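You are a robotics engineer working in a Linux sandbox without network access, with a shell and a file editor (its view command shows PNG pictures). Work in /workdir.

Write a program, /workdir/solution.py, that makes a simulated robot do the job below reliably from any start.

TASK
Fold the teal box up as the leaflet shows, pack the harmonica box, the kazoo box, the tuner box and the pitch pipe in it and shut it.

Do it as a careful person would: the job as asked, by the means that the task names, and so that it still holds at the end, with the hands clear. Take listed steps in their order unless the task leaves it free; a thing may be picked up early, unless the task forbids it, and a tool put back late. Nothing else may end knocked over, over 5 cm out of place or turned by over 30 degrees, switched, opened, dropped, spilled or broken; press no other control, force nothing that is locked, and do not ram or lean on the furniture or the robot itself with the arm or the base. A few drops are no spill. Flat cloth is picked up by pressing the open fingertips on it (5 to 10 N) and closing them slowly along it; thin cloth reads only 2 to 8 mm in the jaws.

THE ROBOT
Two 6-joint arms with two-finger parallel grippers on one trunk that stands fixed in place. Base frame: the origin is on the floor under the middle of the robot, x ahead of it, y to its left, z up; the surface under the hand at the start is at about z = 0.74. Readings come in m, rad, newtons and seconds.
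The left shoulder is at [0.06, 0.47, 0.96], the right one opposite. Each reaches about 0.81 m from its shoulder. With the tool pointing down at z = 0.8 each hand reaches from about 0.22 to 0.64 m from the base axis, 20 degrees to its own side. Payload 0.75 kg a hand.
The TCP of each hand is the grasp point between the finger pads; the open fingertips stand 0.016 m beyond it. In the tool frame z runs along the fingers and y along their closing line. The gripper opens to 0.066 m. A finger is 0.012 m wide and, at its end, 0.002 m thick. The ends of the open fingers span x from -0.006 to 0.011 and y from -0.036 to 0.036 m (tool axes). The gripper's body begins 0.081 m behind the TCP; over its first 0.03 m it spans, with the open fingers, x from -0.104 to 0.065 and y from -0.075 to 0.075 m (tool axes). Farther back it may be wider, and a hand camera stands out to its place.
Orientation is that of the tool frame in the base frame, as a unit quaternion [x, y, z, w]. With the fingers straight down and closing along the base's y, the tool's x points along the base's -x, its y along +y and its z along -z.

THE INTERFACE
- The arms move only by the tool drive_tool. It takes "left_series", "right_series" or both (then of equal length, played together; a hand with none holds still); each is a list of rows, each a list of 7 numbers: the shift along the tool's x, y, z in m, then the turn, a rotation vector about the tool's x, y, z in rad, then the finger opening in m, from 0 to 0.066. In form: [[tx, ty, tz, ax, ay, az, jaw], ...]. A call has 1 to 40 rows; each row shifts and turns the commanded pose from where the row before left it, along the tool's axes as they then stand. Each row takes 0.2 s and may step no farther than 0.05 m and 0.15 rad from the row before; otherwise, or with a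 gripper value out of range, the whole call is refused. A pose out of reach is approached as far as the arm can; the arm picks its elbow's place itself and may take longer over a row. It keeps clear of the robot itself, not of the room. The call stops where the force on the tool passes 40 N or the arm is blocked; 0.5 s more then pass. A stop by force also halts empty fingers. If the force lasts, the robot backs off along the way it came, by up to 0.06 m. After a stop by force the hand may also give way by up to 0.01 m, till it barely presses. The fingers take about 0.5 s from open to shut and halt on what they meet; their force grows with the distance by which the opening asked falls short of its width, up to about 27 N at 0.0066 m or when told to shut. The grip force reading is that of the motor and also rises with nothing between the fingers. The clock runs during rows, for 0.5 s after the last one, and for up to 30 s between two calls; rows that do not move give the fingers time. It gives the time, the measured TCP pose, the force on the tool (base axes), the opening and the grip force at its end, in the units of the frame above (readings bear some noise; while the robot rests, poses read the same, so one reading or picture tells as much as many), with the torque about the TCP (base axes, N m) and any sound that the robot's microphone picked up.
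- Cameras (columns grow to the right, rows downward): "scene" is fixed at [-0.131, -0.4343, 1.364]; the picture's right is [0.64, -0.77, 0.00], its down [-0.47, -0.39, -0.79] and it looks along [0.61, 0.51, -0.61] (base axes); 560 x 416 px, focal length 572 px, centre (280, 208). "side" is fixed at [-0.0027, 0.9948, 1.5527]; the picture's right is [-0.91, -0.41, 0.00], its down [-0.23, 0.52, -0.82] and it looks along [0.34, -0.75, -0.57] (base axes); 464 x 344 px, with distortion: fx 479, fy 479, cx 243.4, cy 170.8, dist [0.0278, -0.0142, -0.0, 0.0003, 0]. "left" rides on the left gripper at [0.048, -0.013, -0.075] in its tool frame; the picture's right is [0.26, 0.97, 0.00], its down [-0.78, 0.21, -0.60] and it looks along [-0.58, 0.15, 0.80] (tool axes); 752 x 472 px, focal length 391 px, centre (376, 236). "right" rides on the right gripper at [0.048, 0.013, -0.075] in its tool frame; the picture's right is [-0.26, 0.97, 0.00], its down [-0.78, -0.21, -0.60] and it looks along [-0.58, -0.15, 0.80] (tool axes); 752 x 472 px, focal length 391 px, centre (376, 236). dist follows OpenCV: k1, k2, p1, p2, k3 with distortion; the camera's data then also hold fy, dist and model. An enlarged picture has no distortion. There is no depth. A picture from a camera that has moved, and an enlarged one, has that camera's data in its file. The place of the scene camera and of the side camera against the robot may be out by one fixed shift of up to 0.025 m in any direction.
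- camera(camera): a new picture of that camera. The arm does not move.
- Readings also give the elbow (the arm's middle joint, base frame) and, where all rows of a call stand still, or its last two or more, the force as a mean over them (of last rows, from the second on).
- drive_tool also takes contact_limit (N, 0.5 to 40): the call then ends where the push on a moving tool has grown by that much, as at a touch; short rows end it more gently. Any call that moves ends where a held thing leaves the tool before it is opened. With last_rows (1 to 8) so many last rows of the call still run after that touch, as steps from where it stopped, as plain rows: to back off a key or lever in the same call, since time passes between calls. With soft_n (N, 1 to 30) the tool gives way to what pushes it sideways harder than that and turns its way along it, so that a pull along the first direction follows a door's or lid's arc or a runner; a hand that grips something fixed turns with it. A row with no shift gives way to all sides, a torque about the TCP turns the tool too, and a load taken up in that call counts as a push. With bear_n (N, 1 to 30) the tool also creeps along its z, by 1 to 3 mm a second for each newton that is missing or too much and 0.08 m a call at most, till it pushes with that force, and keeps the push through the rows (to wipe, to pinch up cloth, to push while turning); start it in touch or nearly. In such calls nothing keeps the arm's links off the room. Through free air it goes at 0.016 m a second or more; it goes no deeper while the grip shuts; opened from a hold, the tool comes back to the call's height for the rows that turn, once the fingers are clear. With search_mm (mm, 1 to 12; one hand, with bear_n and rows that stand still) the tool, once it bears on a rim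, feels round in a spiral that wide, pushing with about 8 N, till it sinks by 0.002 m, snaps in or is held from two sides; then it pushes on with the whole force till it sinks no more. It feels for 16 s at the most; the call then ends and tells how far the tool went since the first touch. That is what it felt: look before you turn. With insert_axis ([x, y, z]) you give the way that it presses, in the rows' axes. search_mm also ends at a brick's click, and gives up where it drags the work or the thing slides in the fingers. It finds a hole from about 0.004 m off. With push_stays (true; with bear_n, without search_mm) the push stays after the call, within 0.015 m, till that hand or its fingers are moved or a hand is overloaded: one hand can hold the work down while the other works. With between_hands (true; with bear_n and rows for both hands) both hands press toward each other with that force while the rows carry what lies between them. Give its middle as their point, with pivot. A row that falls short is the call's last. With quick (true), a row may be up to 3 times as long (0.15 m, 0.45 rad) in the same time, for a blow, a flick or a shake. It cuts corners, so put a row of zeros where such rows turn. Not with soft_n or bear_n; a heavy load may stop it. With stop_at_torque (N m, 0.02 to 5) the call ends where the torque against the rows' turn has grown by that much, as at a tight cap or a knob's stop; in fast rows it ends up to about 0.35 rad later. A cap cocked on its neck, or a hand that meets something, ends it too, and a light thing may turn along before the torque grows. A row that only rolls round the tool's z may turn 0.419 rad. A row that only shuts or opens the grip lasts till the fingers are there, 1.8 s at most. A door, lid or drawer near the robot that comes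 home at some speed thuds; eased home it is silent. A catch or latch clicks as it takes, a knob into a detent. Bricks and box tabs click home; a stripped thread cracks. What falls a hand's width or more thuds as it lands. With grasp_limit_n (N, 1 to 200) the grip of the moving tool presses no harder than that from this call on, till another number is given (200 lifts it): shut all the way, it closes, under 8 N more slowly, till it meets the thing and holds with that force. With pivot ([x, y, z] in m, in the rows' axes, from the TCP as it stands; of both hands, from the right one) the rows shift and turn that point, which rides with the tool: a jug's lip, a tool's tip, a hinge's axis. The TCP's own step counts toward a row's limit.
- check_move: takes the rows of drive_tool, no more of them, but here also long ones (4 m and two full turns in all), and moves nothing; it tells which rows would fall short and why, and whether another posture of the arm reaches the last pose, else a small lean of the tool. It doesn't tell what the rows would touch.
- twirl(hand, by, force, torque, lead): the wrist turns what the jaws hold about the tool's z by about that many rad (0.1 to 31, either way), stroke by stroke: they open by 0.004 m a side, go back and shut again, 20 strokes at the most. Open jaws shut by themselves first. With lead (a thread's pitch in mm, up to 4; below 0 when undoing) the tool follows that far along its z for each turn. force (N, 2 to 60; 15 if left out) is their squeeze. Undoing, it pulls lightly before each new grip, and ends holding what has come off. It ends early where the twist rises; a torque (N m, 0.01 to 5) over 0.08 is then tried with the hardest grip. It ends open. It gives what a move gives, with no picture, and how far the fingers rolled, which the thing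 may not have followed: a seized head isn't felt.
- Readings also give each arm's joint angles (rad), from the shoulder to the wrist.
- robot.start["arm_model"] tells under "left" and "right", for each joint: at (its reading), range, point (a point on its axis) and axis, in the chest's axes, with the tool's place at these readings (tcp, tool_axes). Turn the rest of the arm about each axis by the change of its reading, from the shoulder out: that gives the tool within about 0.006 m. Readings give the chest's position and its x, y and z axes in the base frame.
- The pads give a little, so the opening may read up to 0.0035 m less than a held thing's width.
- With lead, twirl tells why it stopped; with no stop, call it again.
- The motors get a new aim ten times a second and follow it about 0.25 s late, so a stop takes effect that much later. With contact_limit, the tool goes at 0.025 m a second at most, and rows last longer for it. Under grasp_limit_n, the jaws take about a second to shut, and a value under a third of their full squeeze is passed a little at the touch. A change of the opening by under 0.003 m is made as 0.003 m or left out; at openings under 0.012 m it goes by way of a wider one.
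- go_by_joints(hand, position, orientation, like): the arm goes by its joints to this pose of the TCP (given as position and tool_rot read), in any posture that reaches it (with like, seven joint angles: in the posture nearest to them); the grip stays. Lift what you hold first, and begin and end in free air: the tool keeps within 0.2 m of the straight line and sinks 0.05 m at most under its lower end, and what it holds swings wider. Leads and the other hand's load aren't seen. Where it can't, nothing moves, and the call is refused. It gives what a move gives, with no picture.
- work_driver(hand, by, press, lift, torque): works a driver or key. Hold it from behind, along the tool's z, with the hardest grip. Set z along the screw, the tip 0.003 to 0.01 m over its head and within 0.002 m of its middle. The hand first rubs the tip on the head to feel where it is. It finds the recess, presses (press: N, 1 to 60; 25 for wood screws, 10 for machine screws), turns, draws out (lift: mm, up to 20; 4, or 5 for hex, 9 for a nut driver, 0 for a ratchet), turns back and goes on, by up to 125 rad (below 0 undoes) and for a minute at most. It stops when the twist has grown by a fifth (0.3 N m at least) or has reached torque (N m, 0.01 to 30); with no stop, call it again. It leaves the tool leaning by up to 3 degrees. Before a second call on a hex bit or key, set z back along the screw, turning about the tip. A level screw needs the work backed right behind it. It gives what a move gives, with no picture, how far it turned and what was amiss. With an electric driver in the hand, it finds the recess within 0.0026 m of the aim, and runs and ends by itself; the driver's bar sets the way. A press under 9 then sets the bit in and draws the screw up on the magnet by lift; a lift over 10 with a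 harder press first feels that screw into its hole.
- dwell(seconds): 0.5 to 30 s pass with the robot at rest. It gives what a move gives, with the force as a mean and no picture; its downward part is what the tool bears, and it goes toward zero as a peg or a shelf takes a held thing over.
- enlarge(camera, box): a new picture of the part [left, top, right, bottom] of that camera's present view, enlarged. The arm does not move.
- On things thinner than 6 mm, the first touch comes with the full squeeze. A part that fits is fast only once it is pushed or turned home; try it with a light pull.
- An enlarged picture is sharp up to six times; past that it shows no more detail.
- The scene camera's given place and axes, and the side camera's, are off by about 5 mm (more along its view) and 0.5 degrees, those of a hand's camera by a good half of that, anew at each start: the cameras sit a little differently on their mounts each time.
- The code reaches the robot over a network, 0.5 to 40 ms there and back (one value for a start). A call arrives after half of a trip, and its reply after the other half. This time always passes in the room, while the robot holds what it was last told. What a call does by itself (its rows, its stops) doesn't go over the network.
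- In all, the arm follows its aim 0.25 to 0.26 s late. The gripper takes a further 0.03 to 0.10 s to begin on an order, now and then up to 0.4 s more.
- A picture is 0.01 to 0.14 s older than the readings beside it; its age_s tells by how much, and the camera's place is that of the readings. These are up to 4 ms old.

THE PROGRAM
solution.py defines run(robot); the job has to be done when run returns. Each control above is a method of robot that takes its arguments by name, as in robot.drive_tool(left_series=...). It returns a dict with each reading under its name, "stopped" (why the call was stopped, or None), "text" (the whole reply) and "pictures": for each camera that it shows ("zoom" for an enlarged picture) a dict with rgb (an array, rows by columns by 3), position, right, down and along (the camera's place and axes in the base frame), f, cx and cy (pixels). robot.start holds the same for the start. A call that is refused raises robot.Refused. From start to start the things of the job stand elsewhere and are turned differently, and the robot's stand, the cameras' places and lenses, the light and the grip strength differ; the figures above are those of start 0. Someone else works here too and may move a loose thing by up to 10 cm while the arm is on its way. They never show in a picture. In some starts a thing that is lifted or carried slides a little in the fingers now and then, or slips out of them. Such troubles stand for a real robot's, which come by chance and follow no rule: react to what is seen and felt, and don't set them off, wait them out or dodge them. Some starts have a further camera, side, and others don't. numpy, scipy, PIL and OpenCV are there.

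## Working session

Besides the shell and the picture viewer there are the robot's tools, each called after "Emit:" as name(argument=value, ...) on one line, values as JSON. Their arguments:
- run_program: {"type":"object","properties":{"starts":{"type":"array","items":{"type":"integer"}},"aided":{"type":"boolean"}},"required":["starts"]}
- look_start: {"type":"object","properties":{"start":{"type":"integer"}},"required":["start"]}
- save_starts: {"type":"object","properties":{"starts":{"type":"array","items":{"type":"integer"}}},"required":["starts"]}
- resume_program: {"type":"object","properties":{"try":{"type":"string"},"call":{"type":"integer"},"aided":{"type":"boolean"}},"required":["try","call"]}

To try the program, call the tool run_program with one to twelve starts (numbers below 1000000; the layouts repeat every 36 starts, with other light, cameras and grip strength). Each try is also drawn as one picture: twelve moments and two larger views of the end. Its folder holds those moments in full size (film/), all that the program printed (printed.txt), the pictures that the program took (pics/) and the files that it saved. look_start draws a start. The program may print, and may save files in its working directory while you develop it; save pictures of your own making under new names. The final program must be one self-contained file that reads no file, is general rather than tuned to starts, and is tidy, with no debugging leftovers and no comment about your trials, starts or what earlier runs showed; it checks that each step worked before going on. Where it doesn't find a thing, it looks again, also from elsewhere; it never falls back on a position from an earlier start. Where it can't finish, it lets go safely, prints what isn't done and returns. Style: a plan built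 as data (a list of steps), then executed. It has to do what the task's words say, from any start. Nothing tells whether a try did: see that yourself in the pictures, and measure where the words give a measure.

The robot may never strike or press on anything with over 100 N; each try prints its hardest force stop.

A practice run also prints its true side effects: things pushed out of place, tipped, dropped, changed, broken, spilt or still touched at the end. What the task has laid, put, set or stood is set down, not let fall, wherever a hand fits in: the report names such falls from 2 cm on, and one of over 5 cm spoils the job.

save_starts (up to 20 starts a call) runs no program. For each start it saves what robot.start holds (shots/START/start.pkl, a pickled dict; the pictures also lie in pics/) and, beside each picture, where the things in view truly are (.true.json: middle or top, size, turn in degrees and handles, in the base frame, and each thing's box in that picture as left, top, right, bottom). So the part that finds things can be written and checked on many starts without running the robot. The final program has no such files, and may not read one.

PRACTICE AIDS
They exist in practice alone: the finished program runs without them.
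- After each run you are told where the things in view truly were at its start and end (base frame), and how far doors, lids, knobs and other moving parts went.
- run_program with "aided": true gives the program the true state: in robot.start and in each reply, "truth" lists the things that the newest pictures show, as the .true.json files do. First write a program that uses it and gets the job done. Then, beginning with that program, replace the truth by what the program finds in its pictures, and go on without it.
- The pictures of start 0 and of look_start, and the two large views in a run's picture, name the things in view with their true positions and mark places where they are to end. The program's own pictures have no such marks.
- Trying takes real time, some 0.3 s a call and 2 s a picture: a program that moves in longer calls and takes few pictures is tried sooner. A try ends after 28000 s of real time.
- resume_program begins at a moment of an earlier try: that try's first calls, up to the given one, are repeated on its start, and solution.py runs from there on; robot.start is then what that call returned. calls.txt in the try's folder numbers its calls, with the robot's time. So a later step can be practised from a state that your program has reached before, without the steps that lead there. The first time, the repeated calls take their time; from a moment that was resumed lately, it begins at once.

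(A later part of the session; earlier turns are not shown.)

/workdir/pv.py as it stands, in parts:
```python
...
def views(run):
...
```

```bash
cd /workdir; cat job.py | sed -n 860,1300p
```

```text
LID_SHUT = lid_state((88, 3), (92, 4), (87, 3))
LID_AJAR = [lid_state((wall, 10), (lid, 12), (flap, 10)) for wall, lid, flap in ((45, 10, 55), (45, 40, 62), (70, 50, 62), (85, 75, 90))]
BACK_OPEN = [{'back wall': (wall, 8), 'lid': (lid, 4 + lid / 5)} for wall, lid in ((32, 1), (22, 18), (8, 38), (2, 1))]


def raise_back(job):
    """Lift the lid by its flap, then get the fingertips under it and push the back wall upright."""
    job.inspect('left', (0, 230, 30), 'lid flap', height=130, heading=0)
    box, flap = job.box, job.angle('lid flap')
    fork, R = Fork(job, box.sub(0, 0, -90), -1), box.R @ Rx(-50) @ Rz(-90) @ DOWN

    def on(wall, lid, bent, gap, r=20):
        y, z = back_section(wall, lid, bent, r, 0)
        return fork.mark(0, -y, z, wall + lid + bent - 90, gap)

    def under(wall, radius, push=0):
        P = box.at(10, 76.5 + radius * cos(wall), 1.5 + radius * sin(wall))
        return P - R @ [-0.005, 0, 0.016], R, 0, box.R @ [0, -push * sin(wall), push * cos(wall)]

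    def lift():
        y, held = back_section(0, 0, flap, 22, 0)[0], max(flap, 58)
        job.go('left', fork.mark(0, -y, 90, -25, 50))
        fork.move(fork.mark(0, -y, 55, -25, 50))
        job.settle('left')
        fork.move(fork.mark(0, 3 - y, 22, -25, 50))
        fork.move(on(0, 0, held, 0), on(0, 0, held, 0), grasp_limit_n=200)
        keys = [(0, 0, held), (22, 8, flap), (62, 6, flap - 10), (24, 0, flap)]
        fork.move(*[on(*key, 0) for key in between(keys[:3], 6)], holding=True)
        job.state('  lifted', 'gap %.1f' % job.gap('left'))  #D
        fork.move(*[on(*key, 0) for key in between(keys[2:], 6)], on(24, 0, flap, 45), on(24, 0, flap, 45), on(24, 0, flap, 45, 70))
        job.state('  lowered')  #D

    pin(job, box, 10)
    if back_section(job.angle('back wall'), job.angle('lid'), 0, 0)[1] < 50:
        lift()
    job.go('left', under(32, 270))
    job.move('left', under(12, 215), under(12, 170))
    job.move('left', *[under(*key) for key in between([(12, 170, 0), (50, 170, 2), (96, 168, 2)], 6)])
    job.state('  upright')  #D
    job.move('left', *[under(*key) for key in between([(96, 168, 2), (30, 170, 0)], 8)], under(30, 240))
    job.park('left')
    unpin(job)
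    job.stir()
    job.tell('right', (0, 60, 30), 130, *BACK_OPEN)
    job.inspect('right', (0, 60, 30), 'back wall', 'lid', height=130)
    if job.angle('back wall') < 15:
        job.park('right')
        for sx in SIDE:
            sweep_ear(job, sx, 88)
        raise Failed('the back wall has not risen')


def shut_lid(job):
    """The left hand brings the lid over; the right one bends the flap in and presses the lid home."""
    job.inspect('right', (0, 60, 30), 'back wall', 'lid', height=130)
    job.park('right')
    box, wall, lid, flap, x = job.box, job.angle('back wall') - 8, job.angle('lid'), job.angle('lid flap'), -20
    R, across = box.R @ Rx(40) @ DOWN, np.array([cos(40), sin(40)])

    def left(P, push=(0, 0, 0), pace=None, tilt=40, jaw=0.06):
        Q = box.R @ Rx(-tilt) @ Rz(90) @ DOWN
        return tcp(box.at(*P), Q), Q, jaw, box.R @ push, pace

    def on_lid(wall, lid, clear=0):
        a = wall + lid
        tilt = np.interp(a, [100, 140], [55, 48])
        spot = back_section(wall, lid, 0, -28, 1.5 + 5 * abs(cos(a - tilt)) + clear)
        return left((38, *spot), 2 * np.array([0, -sin(a), cos(a)]), None, tilt, 0)

    def right(middle, push=(0, 0)):
        return tcp(box.at(x, *middle), R), R, 0.031, box.R @ [0, *push]

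    def astride(lid, bent, inward=0, down=0, clear=0):
        return right(back_section(90, lid, bent, 19) + 16.5 * across + clear * np.array([-sin(40), cos(40)]), (inward, -down))

    def tuck(keys, more=0):
        job.both(*zip(*[(left((x, 82 - more, 42), (0, -key[2], 0)), astride(*key)) for key in between(keys, 4)]))
        job.state('  tuck', 'left %.1f miss %s' % (box.local(job.tip('left'))[1], (1000 * box.R.T @ (job.arm['right'].target()[0] - job.arm['right'].pose()[0])).round(1)))  #D
        return job.too_high('right')

    def pressing(y, z, gap, down):
        Q = box.R @ Rx(22) @ DOWN
        return tcp(box.at(x, y, z), Q, 1, gap / 1000), Q, gap / 1000, -down * UP, 0.005

    def bring_over():
        pin(job, box, 20)
        start = on_lid(wall, lid)
        job.go('left', (start[0] + box.R @ [0, 0.05, 0.09], *start[1:3]))
        job.move('left', (start[0] + box.R @ [0, 0.03, 0],), start)
        keys = [(wall, lid), (max(wall, 60), lid + 4), (90, min(lid + 10, 53)), (90, 53)]
        job.move('left', *[on_lid(*key) for key in between(keys, 5)])
        job.state('  over')  #D
        job.move('right', STILL, (job.arm['right'].target()[0] + box.R @ [0, -0.04, 0.025],), right((-130, 130)), astride(54, flap, clear=18))
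        job.settle('right')
        job.move('right', astride(54, flap), astride(55, flap + 8, 0, 1), astride(56, flap + 16, 1, 2))
        job.state('  both')  #D
        job.move('left', on_lid(90, 54, 20), left((35, 70, 140)), left((20, 110, 80)), left((x, 100, 42)))

    def tuck_flap():
        tuck([(56, flap + 16, 1, 2), (60, 92, 4, 3), (66, 118, 6, 3)])
        more = np.clip(box.local(job.tip('left'))[1] - 83, 0, 8)
        for _ in range(3):
            if tuck([(66, 118, 6, 3), (76, 114, 6, 3), (81, 104, 5, 3)], more) < 5:
                break
            more += 3
            tuck([(78, 110, 5, 3), (66, 118, 6, 2)], more)
        job.both([left((x, 82, 42))], [pressing(-37, 75, 31, 2), pressing(-38, 75, 46, 2), *[pressing(-39, 75, 62, 2)] * 2])
        job.state('  opened')  #D

    tucked = wall + lid > 152
    if tucked:
        job.go('left', left((x, 110, 110)))
        job.move('left', left((x, 100, 42)))
    else:
        job.expect(LID_AJAR[1])
        bring_over()
    job.settle('left')
    job.move('left', left((x, 82, 42), pace=0.006))
    job.state('  behind')  #D
    if tucked:
        job.go('right', pressing(-39, 100, 62, 0))
    else:
        tuck_flap()
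    job.both([left((x, 82, 42), pace=0.001), left((x, 79, 42), (0, -2, 0), 0.001)], [pressing(-42, 51, 62, 8)])
    job.state('  pressed', 'tip %s' % box.local(job.tip('right', 1)).round(1))  #D
    job.move('left', left((x, 100, 42)), left((0, 110, 100)))
    job.rise('right', 0.06)
    job.park('left', 'right')
    job.stir()
    job.expect({'left lid wing': (91, 3), 'right lid wing': (91, 3)})
    job.tell('left', (0, 20, 50), 200, LID_SHUT, *LID_AJAR)
    job.park('left')
    job.inspect('right', (0, 0, 30), 'lid', height=180)
    job.park('right')
    if job.angle('back wall') + job.angle('lid') < 175:
        raise Failed('the lid stands open')


# ---- the goods ----

# Width, length and height (mm), the colour to go by, the place in the box, how far the hand may lean there,
# how far before its middle the thing is gripped, and how far before or behind its place it may lie.
GOODS = {'harmonica box': ((34, 108, 23), hue_score(0, 18), (53, 5), 33, 8, (-10, 18)),
         'kazoo box': ((30, 100, 22), hue_score(57, 14), (7, 5), 33, 8, (-10, 18)),
         'tuner box': ((44, 62, 22), hue_score(220, 22), (-46, 35), 33, 17, (-8, 12)),
         'pitch pipe': ((48, 48, 19), metal_score, (-46, -34), 18, 0, (-9, 7))}


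def in_box(job, p):
    return (np.abs(job.box.local(p)[:2]) < [96, 76]).all()


def resting_at(job, p, yaw):
    """The frame of a thing that lies at p: on the board, in the box or on the table."""
    return Frame(p, yaw, TABLE + (0.003 if in_box(job, p) else 0.008 * (overlap(job, p[None]) > -5)))


def spot_good(job, name, views, near, radius, turns, cell):
    """Where a thing is in that view which shows it best, or None."""
    size, score = GOODS[name][:2]
    solid, yaws = near.solid(*size), np.arange(-turns, turns + 1, 1500 * cell)
    if size[0] == size[1]:
        solid, yaws = near.all([(24 * cos(a), 24 * sin(a), size[2]) for a in range(0, 360, 15)]), [0]
    for view in views:
        for ground in (job.board.solid(300, 130, 8), job.box.solid(190, 150, 45)):
            view.paint(view.coloured_ground, ground, 1)
        view.paint(view.open, job.box.sub(0, -73, 0).solid(197, 10, 51), 0, 7)
    shift, yaw, merit = max((match([view], [solid], score, near.at(0, 0, size[2]), radius, yaws, cell) for view in views),
                            key=lambda result: result[2])
    found = resting_at(job, near.p + shift, near.yaw + yaw)
    job.report_good(name, found, merit, cell)  #D
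    return found if merit > 0.3 else None


def search(job, name, wide):
    """Look over the board for a thing, or more widely round about it and into the box."""
    spots = [job.board.at(x, y) for x in (-90, 90) for y in ((-90, 90) if wide else (0,))] + [job.box.p] * (wide > 0)
    views = []
    for P in spots:
        try:
            job.gaze('right', P, 190 + 30 * wide, job.heading('right', P) + 50 * (wide > 1), -5)
        except Unreachable:
            continue
        views.append(job.view('right'))
    middle = resting_at(job, job.board.p + (job.box.p - job.board.p) * 0.3 * (wide > 0), 0)
    return views and spot_good(job, name, views, middle, 0.2 + 0.07 * wide, 90, 0.004)


def find_good(job, name):
    """Look closely at a thing where it was left, or where a search finds it, till it stands in the middle of the picture."""
    size, found = GOODS[name][0], job.goods.pop(name, None)
    for wide in (0, 1, 2):
        found = found or search(job, name, wide)
        for _ in range(3):
            if not found:
                break
            heading = job.heading('right', found.p)
            near = Frame(found.p, heading - 90 if size[0] == size[1] else (found.yaw - heading + 160) % 180 - 160 + heading, found.p[2])
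            try:
                job.gaze('right', near.at(0, 0, size[2]), 105, near.yaw + 90, -10)
            except Unreachable:
                break
            view = job.view('right')
            found = spot_good(job, name, [view], near, 0.12, 90, 0.004)
            found = found and spot_good(job, name, [view], found, 0.012, 9, 0.001)
            if found and np.linalg.norm(found.p - near.p) < 0.02 and abs(found.yaw - near.yaw) < 20:
                return found
        found = None
    raise Failed('cannot find the ' + name)


def astride_good(F, tilt, z=0, gap=0, pace=None):
    R = F.R @ Rx(tilt) @ Rz(90) @ DOWN
    return tcp(F.at(0, 0, 8 + z), R), R, min(66, gap) / 1000, None, pace


def over_wall(F):
    return 78 - 1000 * (F.p[2] - TABLE)


def least_tilt(job, F, spare=0.018):
    return next((tilt for tilt in range(0, 46, 3)
                 if job.can('right', [astride_good(F, tilt, z) for z in (0, over_wall(F))], spare)), 90)


def grip_for(job, here):
    """The most upright grip that reaches a thing, turned against it if need be; gives its frame and tilt."""
    toward = np.sign(job.heading('right', here.p) - 90 - here.yaw)
    for spare in (0.018, 0.01, 0.003):
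        for skew, most in ((0, 30), (10, 33), (20, 45), (27, 45)):
            grip = here.sub(0, 0, toward * skew)
            tilt = least_tilt(job, grip, spare)
            if tilt <= most:
                return grip, tilt
    return None, 90


def take(job, size, grip, tilt, misses):
    """Grip a thing and lift it; tells whether it is held. After a miss the fingers keep closer to it."""
    wide = size[0] + (14 if in_box(job, grip.p) else (26, 14, 8)[misses % 3])
    job.go('right', astride_good(grip, tilt, over_wall(grip), wide))
    job.move('right', astride_good(grip, tilt, 25, wide))
    job.settle('right')
    job.move('right', astride_good(grip, tilt, 0, wide, 0.012))
    if grip.local(job.tip('right'))[2] < size[2] - 5:
        job.move('right', *[astride_good(grip, tilt)] * 2, grasp_limit_n=200)
        job.state('  gripped', 'tilt %d gap %.1f grip %.0f' % (tilt, job.gap('right'), job.last['right_grip_force']))  #D
        if 15 < job.gap('right') < size[0] + 6:
            job.move('right', astride_good(grip, tilt, over_wall(grip)), holding=True)
            return job.gap('right') > 15
    job.move('right', astride_good(grip, tilt, 4, wide), astride_good(grip, tilt, over_wall(grip), wide))
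    return False


def set_down(job, there, tilt):
    """Lower what is held and let go of it, unless it is lost on the way."""
    job.move('right', astride_good(there, tilt, 28), holding=True)
    job.settle('right')
    job.move('right', astride_good(there, tilt, 5, 0, 0.012), astride_good(there, tilt, 0, 0, 0.003), holding=True)
    loose = job.gap('right') + 7
    job.move('right', *[astride_good(there, tilt, 0, loose)] * 2, astride_good(there, tilt, 25, loose, 0.012),
             astride_good(there, tilt, over_wall(there) + 10, loose))


def place_in_box(job, name):
    there = job.box.sub(*GOODS[name][2], 0)
    return Frame(there.p, there.yaw, TABLE + 0.003)


def lies_right(job, name, found):
    (size, *_, (before, behind)), there = GOODS[name], place_in_box(job, name)
    off, turned = there.local(found.p), abs((found.yaw - there.yaw + 90) % 180 - 90) * (size[0] != size[1])
    return abs(off[0]) + size[1] / 2 * sin(turned) < 13 and before < off[1] < behind


def stays_put(job):
    """Whether the left camera, posted behind the lid, still finds the box where it was."""
    before = job.box
    job.stir(0.002)
    return job.look('left') and np.linalg.norm(job.box.p - before.p) < 0.02


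def pack(job, name):
    """Bring a thing to its place in the box; tells whether it got there.

    One that lies far away is first set down where another one lay. One that is hemmed in is left till the others are gone."""
    (size, _, _, steepest, before, _), misses = GOODS[name], 0
    job.inspect('left', (0, 80, 30), height=220, heading=-90)
    for attempt in range(6):
        here = find_good(job, name)
        grip, tilt = grip_for(job, here.sub(0, -before, 0))
        if grip is None and not in_box(job, here.p):
            raise Failed('the %s is out of reach' % name)
        job.goods[name] = here
        if in_box(job, here.p) and (lies_right(job, name, here) or attempt > 2 or grip is None):
            return True
        there = place_in_box(job, name).sub(0, -before, 0)
        needed = min(least_tilt(job, there), max(steepest, least_tilt(job, there, 0.004)))
        if needed > steepest + 9:
            raise Failed('the box is out of reach')
        stages = [F for F in job.cleared if least_tilt(job, F) < tilt - 6]
        direct = tilt <= steepest + 6 or attempt > 1 or not stages
        if not direct:
            there = min(stages, key=lambda F: least_tilt(job, F)).sub(0, -before, 0)
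        if not take(job, size, grip, max(tilt, needed - 4) if direct else tilt, misses):
            misses += 1
            continue
        tilt = max(needed, min(tilt, steepest)) if direct else tilt
        job.travel('right', astride_good(there, tilt, over_wall(there)), holding=True)
        if job.gap('right') < 15:
            job.goods[name] = resting_at(job, job.tip('right'), here.yaw)
            continue
        if direct and not stays_put(job):
            job.go('right', astride_good(grip, tilt, over_wall(grip)))
            set_down(job, grip, tilt)
            raise Failed('the box is not where it was')
        set_down(job, there, tilt)
        job.goods[name] = there.sub(0, before, 0)
        if direct and not in_box(job, here.p):
            job.cleared.append(here)
    return False


def check_goods(job):
    job.inspect('right', (0, 0, 20), height=130)
    view = job.view('right')
    for name in GOODS:
        found = spot_good(job, name, [view], place_in_box(job, name), 0.06, 90, 0.003)
        if not (found and in_box(job, found.p)) and not pack(job, name):
            raise Failed('the %s does not get into the box' % name)
    job.park('left')


# What is done, where the box has to stand for it, and how.
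PLAN = [
    ('find the blank', None, find_blank),
    ('sight the left hand', None, calibrate, 'left'),
    ('sight the right hand', None, calibrate, 'right'),
    ('find the board', None, find_board),
    ('raise the left side', None, raise_side, -1),
    ('raise the right side', FOR_SIDE, raise_side, 1),
    ('turn the left front ear in', FOR_EARS, swing_ear, -1),
    ('turn the right front ear in', FOR_EARS, swing_ear, 1),
    ('bend the inner wall', None, bend_inner_wall),
    ('raise the front wall and roll the inner wall over', FOR_FRONT, close_front),
    ('press the tabs home', None, seat_tabs),
    ('turn the left back ear in', FOR_LID, sweep_ear, -1),
    ('turn the right back ear in', None, sweep_ear, 1),
    ('fold the left wing', None, fold_wing, -1),
    ('fold the right wing', None, fold_wing, 1),
    ('fold the flap', None, fold_flap),
    ('raise the back wall', FOR_PACKING, raise_back),
    *[('pack the ' + name, STILL_THERE, pack, name) for name in GOODS],
    ('see that all is packed', STILL_THERE, check_goods),
    ('shut the lid', STILL_THERE, shut_lid)]
TRIES = 4


def let_go(job):
    """Open the hands a little, lift them clear and park them."""
    for hand in HANDS:
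        try:
            if np.linalg.norm(job.arm[hand].pose()[0] - PARK[hand][0]) > 0.03:
                job.sync(hand)
                job.play({hand: [(job.arm[hand].goal, min(OPEN, job.gap(hand) / 1000 + 0.016), np.zeros(3))] * 2})
                job.rise(hand, max(0.01, TABLE + 0.15 - job.tip(hand)[2]))
                job.park(hand)
        except (Failed, Unreachable, job.robot.Refused) as trouble:
            print('The %s hand cannot go to its parking place: %s' % (hand, trouble))


def carry_out(job, place, step, *args):
    """Do one step; when it fails, clear the hands, find the box anew and try again."""
    for attempt in range(TRIES):
        try:
            if attempt and job.board:
                job.stir(0.008)
                job.inspect('left', (0, -20, 20), height=170)
                job.park('left')
            if place:
                carry(job, *place)
            return step(job, *args)
        except (Failed, Unreachable, job.robot.Refused) as trouble:
            job.trouble(trouble)  #D
            let_go(job)
            if attempt == TRIES - 1:
                raise Failed(trouble)


def run(robot):
    job = Job(robot)
    for k, (what, place, step, *args) in enumerate(PLAN):
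        try:
            carry_out(job, place, step, *args)
        except Failed as trouble:
            print('Could not %s: %s. Not done: %s.' % (what, trouble, '; '.join(entry[0] for entry in PLAN[k:])))
            return
    print('The box is folded, packed and shut.')
```

```bash
cd /workdir; cat core.py
```

```text
import re

import numpy as np
from scipy.spatial.transform import Rotation as Rot

HANDS = ('left', 'right')
UP = np.array([0.0, 0.0, 1.0])
DOWN = np.diag([-1.0, 1.0, -1.0])
OPEN = 0.066
JOINTS = [0, 1, 3, 4, 5, 6]


def turn(v):
    v = np.asarray(v, float)
    a = np.sqrt(v @ v)
    if a < 1e-12:
        return np.eye(3)
    x, y, z = v / a
    K = np.array([[0, -z, y], [z, 0, -x], [-y, x, 0]])
    return np.eye(3) + np.sin(a) * K + (1 - np.cos(a)) * K @ K


def turn_of(R):
    return Rot.from_matrix(R).as_rotvec()


def unit(v):
    v = np.asarray(v, float)
    return v / np.linalg.norm(v)


def Rx(deg):
    return turn([np.radians(deg), 0, 0])


def Ry(deg):
    return turn([0, np.radians(deg), 0])


def Rz(deg):
    return turn([0, 0, np.radians(deg)])


def halves(row):
    shift, spin = np.array(row[:3]) / 2, np.array(row[3:6]) / 2
    return [[float(x) for x in np.r_[t, spin, row[6]]] for t in (shift, turn(spin).T @ shift)]


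class Unreachable(Exception):
    pass


class Arm:
    """Kinematics of one arm, and the aims that bring it to a pose in spite of its friction."""
    GIVE = np.array([6.5, 3.6, 4.2, 15, 15, 50]) / 1000
    MAX_REACH = 0.596

    def __init__(self, name, start):
        model, chest = start['arm_model'][name], np.array(start['chest position'])
        self.name = name
        self.q0 = np.array(model['at'])[JOINTS]
        self.points = np.array(model['point'])[JOINTS] + chest
        self.axes = np.array([unit(model['axis'][j]) for j in JOINTS])
        self.limits = np.array(model['range'])[JOINTS]
        self.p0 = np.array(model['tcp']) + chest
        self.R0 = Rot.from_matrix(np.array(model['tool_axes']).T).as_matrix()
        self.shoulder = self.points[1]
        elbow = self.chain(np.array([0, self.limits[1, 1] - 0.04, 0, 0, 0, 0]))[3][2] - self.shoulder
        self.lowest_elbow = np.array([np.hypot(*elbow[:2]), elbow[2]])
        self.forearm = np.linalg.norm(self.points[4] - self.points[2])
        self.offset = np.zeros(6)
        self.q = self.q0.copy()
        self.goal = self.q0.copy()
        self.aim = self.fk(self.q0)
        self.sense = np.zeros(6)
        self.trim = np.zeros(6)
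        self.push = np.zeros(3)
        self.jaw = self.jaw_sent = OPEN
        self.lost = False

    def chain(self, q):
        R, t, axes, points = np.eye(3), np.zeros(3), [], []
        for axis, point, angle in zip(self.axes, self.points, q - self.q0):
            axes.append(R @ axis)
            points.append(R @ point + t)
            r = turn(axis * angle)
            t, R = t + R @ (point - r @ point), R @ r
        return R @ self.p0 + t, R @ self.R0, np.array(axes), np.array(points)

    def fk(self, q):
        return self.chain(q)[:2]

    def jacobian(self, q):
        p, R, axes, points = self.chain(q)
        return p, R, np.vstack([np.cross(axes, p - points).T, axes.T])

    def ik(self, p, R, q):
        if np.linalg.norm(p - 0.2 * R[:, 2] - self.shoulder) > self.MAX_REACH:
            raise Unreachable('%s arm: too far' % self.name)
        q = np.array(q, float)
        for _ in range(60):
            p1, R1, J = self.jacobian(q)
            e = np.r_[p - p1, turn_of(R @ R1.T)]
            if np.abs(e).max() < 2e-5:
                if (q < self.limits[:, 0] + 0.04).any() or (q > self.limits[:, 1] - 0.04).any():
                    raise Unreachable('%s arm: joint at its end %s' % (self.name, q.round(2)))
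                return q
            d = np.linalg.solve(J.T @ J + 1e-6 * np.eye(6), J.T @ e)
            q += d * min(1, 0.3 / np.abs(d).max())
        raise Unreachable('%s arm: no posture' % self.name)

    def slack(self, wrist):
        """How much farther than this point the wrist could go."""
        d = wrist - self.shoulder
        d, elbow = np.array([np.hypot(*d[:2]), d[2]]), self.lowest_elbow
        far = self.MAX_REACH - np.hypot(*d)
        return min(far, self.forearm - np.hypot(*(d - elbow))) if d[1] * elbow[0] < elbow[1] * d[0] else far

    def posture(self, p, R):
        """Joint angles for a pose, elbow up and wrist unflipped."""
        d = (p - 0.2 * R[:, 2] - self.shoulder)[:2]
        heading = np.arctan2(d[1], d[0])
        seed = np.array([heading, 0.4, 1.2, 0, 1.5, 0])
        twist = Rot.from_matrix(self.fk(seed)[1].T @ R).as_quat()
        seed[5] = (2 * np.arctan2(twist[2], twist[3]) * np.sign(self.axes[5] @ self.R0[:, 2]) + np.pi) % (2 * np.pi) - np.pi
        return self.ik(p, R, seed) - self.offset

    def pose(self):
        return self.fk(self.q + self.offset)

    def target(self):
        return self.fk(self.goal + self.offset)

    def lag(self, q):
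        """Middle and half width of the band in which each joint comes to rest beside its aim."""
        p, R, axes, points = self.chain(q)
        masses = [(0.8, 0.3 * points[1] + 0.7 * points[2]), (0.9, points[3]), (0.7, p - 0.11 * R[:, 2])]
        load = sum(9.81 * m * np.linalg.norm((c - self.shoulder)[:2]) for m, c in masses)
        half = 0.00205 * load
        return np.array([0, 0.004 + half, 0.008, 0, 0, 0]), np.array([0.002, half, 0.008, 0.003, 0.004, 0.0035])

    def row(self, q, jaw, push):
        """The row that takes the joints on to q while the tool pushes with the force push."""
        self.sense = np.clip(self.sense + (q - self.goal) / 0.002, -1, 1)
        self.goal, self.jaw, self.push = q, jaw, push
        middle, half = self.lag(q)
        torque = self.jacobian(q)[2][:3].T @ push
        sense = self.sense.copy()
        sense[1:3] += (np.sign(torque) - sense)[1:3] * np.clip(-push[2] / 8, 0, 1)
        aim = q - middle + half * sense + self.trim + self.GIVE * torque
        (p0, R0), (p1, R1) = self.aim, self.fk(aim)
        self.aim = p1, R1
        if abs(jaw - self.jaw_sent) >= 0.003 or jaw in (0, OPEN):
            self.jaw_sent = jaw
        return [float(x) for x in np.r_[R0.T @ (p1 - p0), turn_of(R0.T @ R1), self.jaw_sent]]


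class Rig:
    def __init__(self, robot):
        self.robot = robot
        self.arm = {h: Arm(h, robot.start) for h in HANDS}
        self.clicks = 0
        self.note(robot.start)

    def note(self, reply):
        if 'clock' in reply:
            self.last = reply
            self.clicks += sum(line.count('click') for line in reply['text'].splitlines() if line.startswith('heard'))
            for h, arm in self.arm.items():
                arm.q = np.array(reply[h + '_joint angles'])[JOINTS]
        return reply

    def sync(self, hand):
        """Go by the joints to where the hand is, which makes the commanded pose known again."""
        arm = self.arm[hand]
        p, R = arm.fk(arm.q)
        try:
            self.note(self.robot.go_by_joints(hand=hand, position=p.tolist(), orientation=Rot.from_matrix(R).as_quat().tolist(),
                                              like=np.insert(arm.q, 2, 0.0).tolist()))
        except self.robot.Refused:
            arm.goal, arm.lost = arm.q.copy(), True
            return
        arm.aim, arm.goal, arm.trim, arm.push, arm.lost = (p, R), arm.q.copy(), np.zeros(6), np.zeros(3), False

    def path(self, hand, marks, step=0.025):
        """Joint rows through marks, each (position, rotation, jaw, push); None keeps a value."""
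        arm = self.arm[hand]
        (p0, R0), jaw0, push0, q, rows = arm.target(), arm.jaw, arm.push, arm.goal, []
        for mark in marks:
            mark = tuple(mark) + (None,) * (5 - len(mark))
            p, R, jaw, push, pace = (a if m is None else m for m, a in zip(mark, (p0, R0, jaw0, push0, step)))
            p, push, w = np.asarray(p, float), np.asarray(push, float), turn_of(R @ R0.T)
            n = max(1, int(np.ceil(max(np.linalg.norm(p - p0) / pace, np.linalg.norm(w) / min(0.1 if pace < 0.03 else 0.14, pace * 10),
                                       np.linalg.norm(push - push0) / 6))))
            for k in range(n):
                swing = np.abs(arm.ik(p0 + (p - p0) * (k + 1) / n, turn(w * (k + 1) / n) @ R0, q + arm.offset) - arm.offset - q).max()
                for u in np.linspace(k, k + 1, 2 + int(swing / 0.22))[1:] / n:
                    q = arm.ik(p0 + (p - p0) * u, turn(w * u) @ R0, q + arm.offset) - arm.offset
                    rows.append((q, jaw0 + (jaw - jaw0) * u, push0 + (push - push0) * u))
            p0, R0, jaw0, push0 = p, R, jaw, push
        return rows

    def play(self, paths, holding=False, **options):
        """Send rows to the hands; gives the reason if they were stopped."""
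        n = max(len(rows) for rows in paths.values())
        done = 0
        while done < n:
            before = {h: dict(vars(self.arm[h])) for h in paths}
            series, sent = {h + '_series': [] for h in paths}, []
            while done < n and len(sent) < 39:
                rows = {h: self.arm[h].row(*way[min(done, len(way) - 1)]) for h, way in paths.items()}
                long = any(np.linalg.norm(r[:3]) > 0.049 or np.linalg.norm(r[3:6]) > 0.149 for r in rows.values())
                for h, r in rows.items():
                    series[h + '_series'] += halves(r) if long else [r]
                done += 1
                sent += [done] * (1 + long)
            verdict = self.robot.check_move(**series)['text']
            if 'short' in verdict:
                for h in paths:
                    vars(self.arm[h]).update(before[h])
                raise Unreachable(verdict)
            stopped = self.note(self.robot.drive_tool(**series, **options))['stopped']
            if stopped:
                self.take_up([h for h in HANDS if h in paths or h + ' hand' in stopped])
                row = re.search(r'in row (\d+)', stopped)
                if holding or 'held thing' not in stopped or not row:
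                    return stopped
                done = sent[int(row.group(1)) - 1]

    def take_up(self, halted):
        """A stop takes the aims of both hands back to where they are; one that was only pressing is made to press again."""
        for hand in halted:
            arm = self.arm[hand]
            arm.aim = arm.fk(arm.q - arm.lag(arm.q)[0])
            arm.goal, arm.trim, arm.push, arm.lost = arm.q.copy(), np.zeros(6), np.zeros(3), True
        for hand in set(HANDS) - set(halted):
            arm = self.arm[hand]
            arm.aim = arm.fk(arm.q)
            if arm.push.any():
                self.play({hand: [(arm.goal, arm.jaw, arm.push)]})

    def move(self, hand, *marks, step=0.025, **options):
        return self.play({hand: self.path(hand, marks, step)}, **options)

    def travel(self, hand, mark, slower=1, **options):
        """Go through free air, joint by joint, to a mark."""
        arm = self.arm[hand]
        if arm.lost:
            self.sync(hand)
        q0, q1 = arm.goal, arm.posture(*mark[:2])
        way = [arm.fk(q0 + (q1 - q0) * u) for u in np.linspace(0, 1, 11)]
        n = 1 + int(10 * max(max(np.linalg.norm(b[0] - a[0]) / 0.035, np.linalg.norm(turn_of(b[1] @ a[1].T)) / 0.11)
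                             for a, b in zip(way, way[1:])))
        n = max(n, 1 + int(np.abs(q1 - q0)[1:3].max() / 0.06)) * slower
        floor, rows = min(way[0][0][2], way[-1][0][2]), []
        for u in np.arange(1, n + 1) / n:
            q = q0 + (q1 - q0) * u
            p, R = arm.fk(q)
            rows.append((arm.ik(np.r_[p[:2], floor], R, q) if p[2] < floor - 0.001 else q, mark[2], np.zeros(3)))
        return self.play({hand: rows}, **options)

    def both(self, left, right, step=0.025):
        return self.play({'left': self.path('left', left, step), 'right': self.path('right', right, step)})

    def freeze(self, hand, push):
        """Leave a hand where it has got to, held there mostly by the friction of its joints."""
        arm = self.arm[hand]
        arm.goal, arm.sense, arm.trim = arm.q.copy(), np.zeros(6), np.zeros(6)
        self.play({hand: [(arm.goal, arm.jaw, -push * UP)]})

    def settle(self, hand, tolerance=0.0012, tries=4):
        """Trim the aim till the free hand stands where it was sent."""
        arm = self.arm[hand]
        goal = arm.goal.copy()
        for _ in range(tries):
            miss = arm.target()[0] - arm.pose()[0]
            if np.linalg.norm(miss) < tolerance:
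                break
            d = goal - arm.q
            d[:3] = np.linalg.solve(arm.jacobian(arm.q)[2][:3, :3], miss)
            d[3:] = 0
            middle, half = arm.lag(goal)
            onward = np.where(np.abs(d) > 0.0012, np.sign(d), arm.sense)
            arm.trim = np.clip(arm.trim + np.where(onward * arm.sense > 0, 0.9, 0.6) * d, -0.02, 0.02)
            arm.sense = onward
            self.play({hand: [(goal, arm.jaw, arm.push)]})
```

```bash
cd /workdir; ls runs/059_start75 runs/059_start75/film; ls runs/059_start75/pics | sed -n 95,125p; awk '{print}' runs/059_start75/calls.txt | grep -n "13[0-3][0-9]\.[0-9]" | cut -c1-250 | head -80
```

```text
runs/059_start75:
calls.txt
film
film.png
log.txt
pics
printed.txt
rec.pkl
solution.py

runs/059_start75/film:
00_0s.png
01_49s.png
02_95s.png
03_198s.png
04_315s.png
05_495s.png
06_722s.png
07_896s.png
08_1112s.png
09_1437s.png
10_1694s.png
11_1849s.png
1358_right.json
1358_right.png
1380_left.json
1380_left.png
1392_right.json
1392_right.png
1396_left.json
1396_left.png
139_left.json
139_left.png
1401_right.json
1401_right.png
1405_right.json
1405_right.png
1409_right.json
1409_right.png
1431_left.json
1431_left.png
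1465_left.json
1465_left.png
1469_left.json
1469_left.png
1473_left.json
1473_left.png
1475_left.json
1475_left.png
1477_scene.json
1477_scene.png
1479_side.json
1479_side.png
1483_left.json
1340:1340 1301.0 s drive_tool
1341:1341 1302.0 s dwell
1342:1342 1302.0 s camera
1343:1343 1302.1 s check_move
1344:1344 1304.9 s drive_tool
1345:1345 1305.9 s dwell
1346:1346 1305.9 s camera
1347:1347 1306.2 s check_move
1348:1348 1308.9 s drive_tool
1349:1349 1310.0 s dwell
1350:1350 1310.0 s camera
1351:1351 1310.2 s check_move
1352:1352 1311.9 s drive_tool
1353:1353 1311.9 s check_move
1354:1354 1312.9 s drive_tool
1355:1355 1312.9 s check_move
1356:1356 1313.6 s drive_tool
1357:1357 1313.7 s check_move
1358:1358 1314.4 s drive_tool
1359:1359 1314.4 s check_move
1360:1360 1315.2 s drive_tool
1361:1361 1315.2 s check_move
1362:1362 1316.0 s drive_tool
1363:1363 1316.0 s check_move
1364:1364 1317.1 s drive_tool
1365:1365 1317.2 s check_move
1366:1366 1318.8 s drive_tool
1367:1367 1318.9 s check_move
1368:1368 1320.6 s drive_tool
1369:1369 1320.6 s check_move
1370:1370 1324.0 s drive_tool
1371:1371 1325.0 s dwell
1372:1372 1325.0 s camera
1373:1373 1325.5 s check_move
1374:1374 1329.0 s drive_tool
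1375:1375 1329.1 s check_move
1376:1376 1330.0 s drive_tool
1377:1377 1330.0 s check_move
1378:1378 1330.8 s drive_tool
1379:1379 1330.8 s check_move
1380:1380 1331.5 s drive_tool
1381:1381 1331.6 s check_move
1382:1382 1332.3 s drive_tool
1383:1383 1332.4 s check_move
1384:1384 1333.1 s drive_tool
1385:1385 1333.1 s check_move
1386:1386 1334.2 s drive_tool
1387:1387 1334.3 s check_move
1388:1388 1336.6 s drive_tool
1389:1389 1337.4 s go_by_joints
1390:1390 1337.4 s check_move
1391:1391 1338.4 s drive_tool
1392:1392 1338.4 s check_move
1393:1393 1339.4 s drive_tool
1394:1394 1339.4 s check_move
```

```bash
cd /workdir; cat dev.py; cat pv.py
```

```text
import pickle,os,traceback,time
_P=dict(kv.split('=') for kv in os.environ.get('PAR','').split())
def PAR(k,v): return float(_P.get(k,v))
LOG=open('log.txt','w')
def log(*a):
    print(*[np.round(x,3) if isinstance(x,(np.ndarray,float,np.floating)) else x for x in a],file=LOG); LOG.flush()
SH={'left side':'LS','right side':'RS','front wall':'FW','back wall':'BW','left front ear':'LF','right front ear':'RF','left back ear':'LB','right back ear':'RB','wall top':'WT','inner wall':'IW','lid':'LID','lid flap':'FL','left lid wing':'LW','right lid wing':'RW'}
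RESCUE=False
class Dev(Job):
    def __init__(s,robot):
        s.truth={}; s.cur=set(); s.seen={}; s.n=0; s.local=getattr(robot,'local',False) is True; s.rec=[]
        Job.__init__(s,robot)
    def note(s,r):
        for t in r.get('truth',[]): s.truth[t['name']]=t
        if 'truth' in r: s.cur={t['name'] for t in r['truth']}
        if r.get('pictures'): s.pics=r['pictures']
        if r['stopped']: log('   STOP',r['stopped'][:110])
        for l in r['text'].split('\n'):
            if l.startswith(('heard','TOUCH','CLICK')): log('   SOUND',l[:120])
        return Job.note(s,r)
    def cam(s,c):
        if not s.local: s.view(c)
    def view(s,c):
        v=Job.view(s,c); s.n+=1
        if s.local:
            v.crossings=lambda at,normal,reach:np.zeros((len(at),4)); return v
        s.rec.append(dict(camera=c,reply={k:x for k,x in s.last.items() if k not in('pictures','text')},picture={k:x for k,x in s.pics[c].items() if k!='rgb'},x=s.belief.x.copy(),P=s.belief.P.astype(np.float32)))
        return v
    def dump(s):
        if not s.local: pickle.dump(dict(rec=s.rec,gain=s.gain,start={k:x for k,x in s.robot.start.items() if k!='pictures'}),open('rec.pkl','wb'))
    def true_x(s):
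        x=s.belief.x.copy()
        if 'teal box' in s.cur: t=s.truth['teal box']; x[24:27]=[*t['centre'][:2],np.radians(t['yaw'])]
        for k,n in enumerate(CREASES):
            if 'teal box '+n in s.cur: x[27+k]=np.radians(s.truth['teal box '+n]['now'])
        return x
    def state(s,tag,extra=''):
        o=[]
        if 'teal box' in s.truth:
            t=s.truth['teal box']; at=np.array([t['centre'][0]*1000,t['centre'][1]*1000,t['yaw']])
            if np.abs(at-s.seen.get('at',0)).max()>2: s.seen['at']=at; o.append('box %d,%d,%d'%tuple(at))
            if t['tilt']: o.append('tilt%d'%t['tilt'])
        for k,v in SH.items():
            if 'teal box '+k in s.truth:
                a=s.truth['teal box '+k]['now']
                if abs(a-s.seen.get(v,0))>2.5: s.seen[v]=a; o.append('%s=%.0f'%(v,a))
        log('%.0f'%s.last['clock'],tag,*o,extra)
    def felt(s,h): a=s.arm[h]; return '%s F%s miss%s'%(h[0],np.round(s.box.R.T@s.last[h+'_ft_force']).astype(int),np.round(1000*s.box.R.T@(a.pose()[0]-a.target()[0])).astype(int))
    def snap(s):
        if 'RESUME' in globals():
            for c in s.gain:
                if c not in HANDS:
                    v=s.first[c]; u=v.pixels(s.box.at(0,-50,30))[0]; w=v.f*0.15/v.pixels(s.box.at(0,-50,30))[1]
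                    s.note(s.robot.enlarge(camera=c,box=[int(max(0,u[0]-w)),int(max(0,u[1]-w*.75)),int(u[0]+w),int(u[1]+w*.75)]))
    def trouble(s,e): s.state('TROUBLE',' | '.join('%s:%d'%(f.name,f.lineno) for f in traceback.extract_tb(e.__traceback__)[1:])+' '+repr(e)[:300])
    def tell(s,*a):
        Job.tell(s,*a)
        if s.local: s.belief.x=s.true_x()
    def look(s,hand,*creases):
        if s.local: s.belief.x=s.true_x()
        ok=Job.look(s,hand,*creases); view,fit=s.shown
        if s.local: s.belief.x=s.true_x(); s.belief.x[:24]=0; s.arm['left'].offset=s.arm['right'].offset=np.zeros(6)
        else: s.rec[-1].update(creases=creases,ok=ok)
        d=s.true_x()-s.belief.x if 'teal box' in s.cur else 0*fit.x; e=-np.degrees(d[27:41]); e[2]+=e[1]; e[1]=0; sd=np.degrees(np.sqrt(np.diag(fit.P))[27:41])
        arm=s.arm[hand]; G=np.zeros((3,47)); G[:,Belief.ARM[hand].start:Belief.ARM[hand].start+6]=arm.jacobian(arm.q)[2][:3]; G[:2,24:26]=-np.eye(2)
        s.state('look%d %s%s %d/%d'%(s.n,hand[0],'' if ok else ' BAD' if not fit.good else ' UNSEEN',fit.found.sum(),len(fit.found)),
            '| '+' '.join('%s=%.0f~%.1f'%(SH[c],s.angle(c),sd[CREASES.index(c)]) for c in creases)+' sd%.1f'%(1000*np.sqrt(np.diag(G@fit.P@G.T).max()))+
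            (' err %.0f,%.0f,%.0f '%(-1000*d[24],-1000*d[25],-np.degrees(d[26]))+' '.join('%s%+.0f'%(SH[c],x) for c,x in zip(CREASES,e) if abs(x)>(2 if c in creases else 6)) if 'teal box' in s.cur and not s.local else ''))
        if RESCUE and ok and not s.local and 'teal box' in s.cur and s.last['clock']>60:
            for c in creases:
                k=CREASES.index(c)
                if abs(e[k])>7: log('   RESCUE',c); s.expect(c,s.angle(c)-e[k],2)
        return ok
    def report_board(s):
        if 'goods board' in s.truth:
            t=s.truth['goods board']; log('board at',s.board.p[:2],s.board.yaw,'err',1000*(s.board.p[:2]-t['centre'][:2]),(s.board.yaw-t['yaw'])%180-90)
    def report_good(s,name,F,merit,cell):
        t=s.truth.get(name)
        log('   spot%d %s cell %d merit %.2f'%(s.n,name,cell*1000,merit),*(('err',(1000*(F.p[:2]-t['centre'][:2])).round(0),round((F.yaw-t['yaw'])%180-90),'z',t['centre'][2],'tilt',t['tilt']) if t else (F.p,F.yaw)))
_find_board,_spot_good=find_board,spot_good
def local_board(job):
    t=job.truth['goods board']; job.board=Frame(t['centre'],t['yaw']+90)
    for x in (-70,70): job.gaze('right',job.board.at(x,0),190,tilt=-5)
    job.park('right'); job.report_board(); job.edge=min(job.board.solid(300,130,8)[:,0].min(),job.box.all(footprint(job))[:,0].min())
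def spot_good(job,name,views,near,*a):
    if not job.local: return _spot_good(job,name,views,near,*a)
    t=job.truth[name]; return resting_at(job,np.array(t['centre']),near.yaw if 'pipe' in name else near.yaw+(t['yaw']-near.yaw)%180-90)
def run(robot):
    job,plan=resume(robot) if 'RESUME' in globals() else (Dev(robot),list(enumerate(PLAN)))
    if job.local and 'setup' in globals(): plan=setup(job,plan)
    try:
        for k,(what,place,step,*args) in [p for p in plan if p[0]<=PAR('last',LAST)]:
            if job.local and step is find_board: step=local_board
            job.seen.clear(); job.state('== %d %s'%(k,what))
            carry_out(job,place,step,*args); job.dump()
        job.seen.clear(); job.state('== END')
    except Exception as e:
        log('FAILED',' | '.join('%s:%d'%(f.name,f.lineno) for f in traceback.extract_tb(e.__traceback__)),repr(e)[:400]); job.seen.clear(); job.state('== END')
    job.dump()
    for h in HANDS: log(h,1000*job.belief.x[Belief.ARM[h]].round(4))
LAST=99
if "first" in _P: TRIES=int(PAR("tries",1))
"""helpers: views of a recorded run.  from pv import *; V=views('048_start9'); V(77) is the 77th view"""
import pickle,glob,re,os
exec(open('/workdir/core.py').read()+open('/workdir/see.py').read()+open('/workdir/job.py').read())
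def log(*a): pass
def views(run):
    st=pickle.load(open(f'/workdir/runs/{run}/rec.pkl','rb'))
    fs=[f for f in sorted(glob.glob(f'/workdir/runs/{run}/pics/*.png'),key=lambda f:int(os.path.basename(f).split('_')[0])) if not os.path.basename(f).startswith('000')]
    arms={h:Arm(h,st['start']) for h in HANDS}
    def V(n):
        r=st['rec'][n-1]; c=r['camera']; rep=r['reply']
        pic=dict(r['picture'],rgb=cv2.imread(fs[n-1])[:,:,::-1]); v=View(pic,st['gain'][c]); v.file=fs[n-1]; v.r=r
        b=Belief(); b.x,b.P=r['x'].copy(),r['P'].astype(float); v.belief=b
        if c in HANDS:
            v.ride(np.array(rep[c+'_position']),Rot.from_quat(rep[c+'_tool_rot']).as_matrix(),rep[c+'_finger_gap']); v.joints=np.array(rep[c+'_joint angles'])[JOINTS]
            b.place_camera(v,arms[c],b.x); v.arm=arms[c]
        return v
    V.st=st
    return V
```

```bash
cd /workdir; python3 - <<'E'
from pv import *
V=views('059_start75')
for n in range(90,98):
    v=V(n); r=v.r['reply']; t={x['name']:x for x in r.get('truth',[])}
    print(n,v.file,round(r['clock']),r['right_position'],r['left_position'],t.get('teal box',{}).get('centre'),t.get('teal box',{}).get('yaw'), t.get('tuner box',{}).get('centre'))
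E
cat runs/059_start75/printed.txt | tail -20; grep -n "board at" runs/059_start75/log.txt
```

```text
90 /workdir/runs/059_start75/pics/1380_left.png 1286 [0.3594, 0.0735, 0.8379] [0.4004, 0.3245, 0.9741] [0.356, 0.089, 0.741] -19.0 [0.432, -0.149, 0.759]
91 /workdir/runs/059_start75/pics/1392_right.png 1295 [0.3235, 0.0243, 0.8586] [0.4007, 0.3246, 0.9739] [0.357, 0.089, 0.741] -19.0 [0.432, -0.149, 0.759]
92 /workdir/runs/059_start75/pics/1396_left.png 1297 [0.3235, 0.0245, 0.8586] [0.3964, 0.3257, 0.9724] [0.357, 0.089, 0.741] -19.0 [0.432, -0.149, 0.759]
93 /workdir/runs/059_start75/pics/1401_right.png 1302 [0.3382, -0.2002, 0.946] [0.396, 0.3257, 0.9725] [0.357, 0.089, 0.741] -19.0 [0.432, -0.149, 0.759]
94 /workdir/runs/059_start75/pics/1405_right.png 1306 [0.4887, -0.1745, 0.9461] [0.3956, 0.3253, 0.9729] [0.357, 0.089, 0.741] -19.0 [0.432, -0.149, 0.759]
95 /workdir/runs/059_start75/pics/1409_right.png 1310 [0.433, -0.2036, 0.8629] [0.3955, 0.3252, 0.9732] [0.357, 0.089, 0.741] -19.0 [0.432, -0.149, 0.759]
96 /workdir/runs/059_start75/pics/1431_left.png 1325 [0.3194, 0.1101, 0.8305] [0.3955, 0.3252, 0.9742] [0.343, 0.216, 0.741] -20.0 [0.319, 0.119, 0.79]
97 /workdir/runs/059_start75/pics/1465_left.png 1354 [0.3073, -0.2845, 0.9484] [0.2507, 0.1525, 0.9235] [0.343, 0.216, 0.741] -20.0 [0.433, -0.156, 0.779]
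19:board at [ 0.554 -0.136] 6 err [7. 3.] 1.0
```

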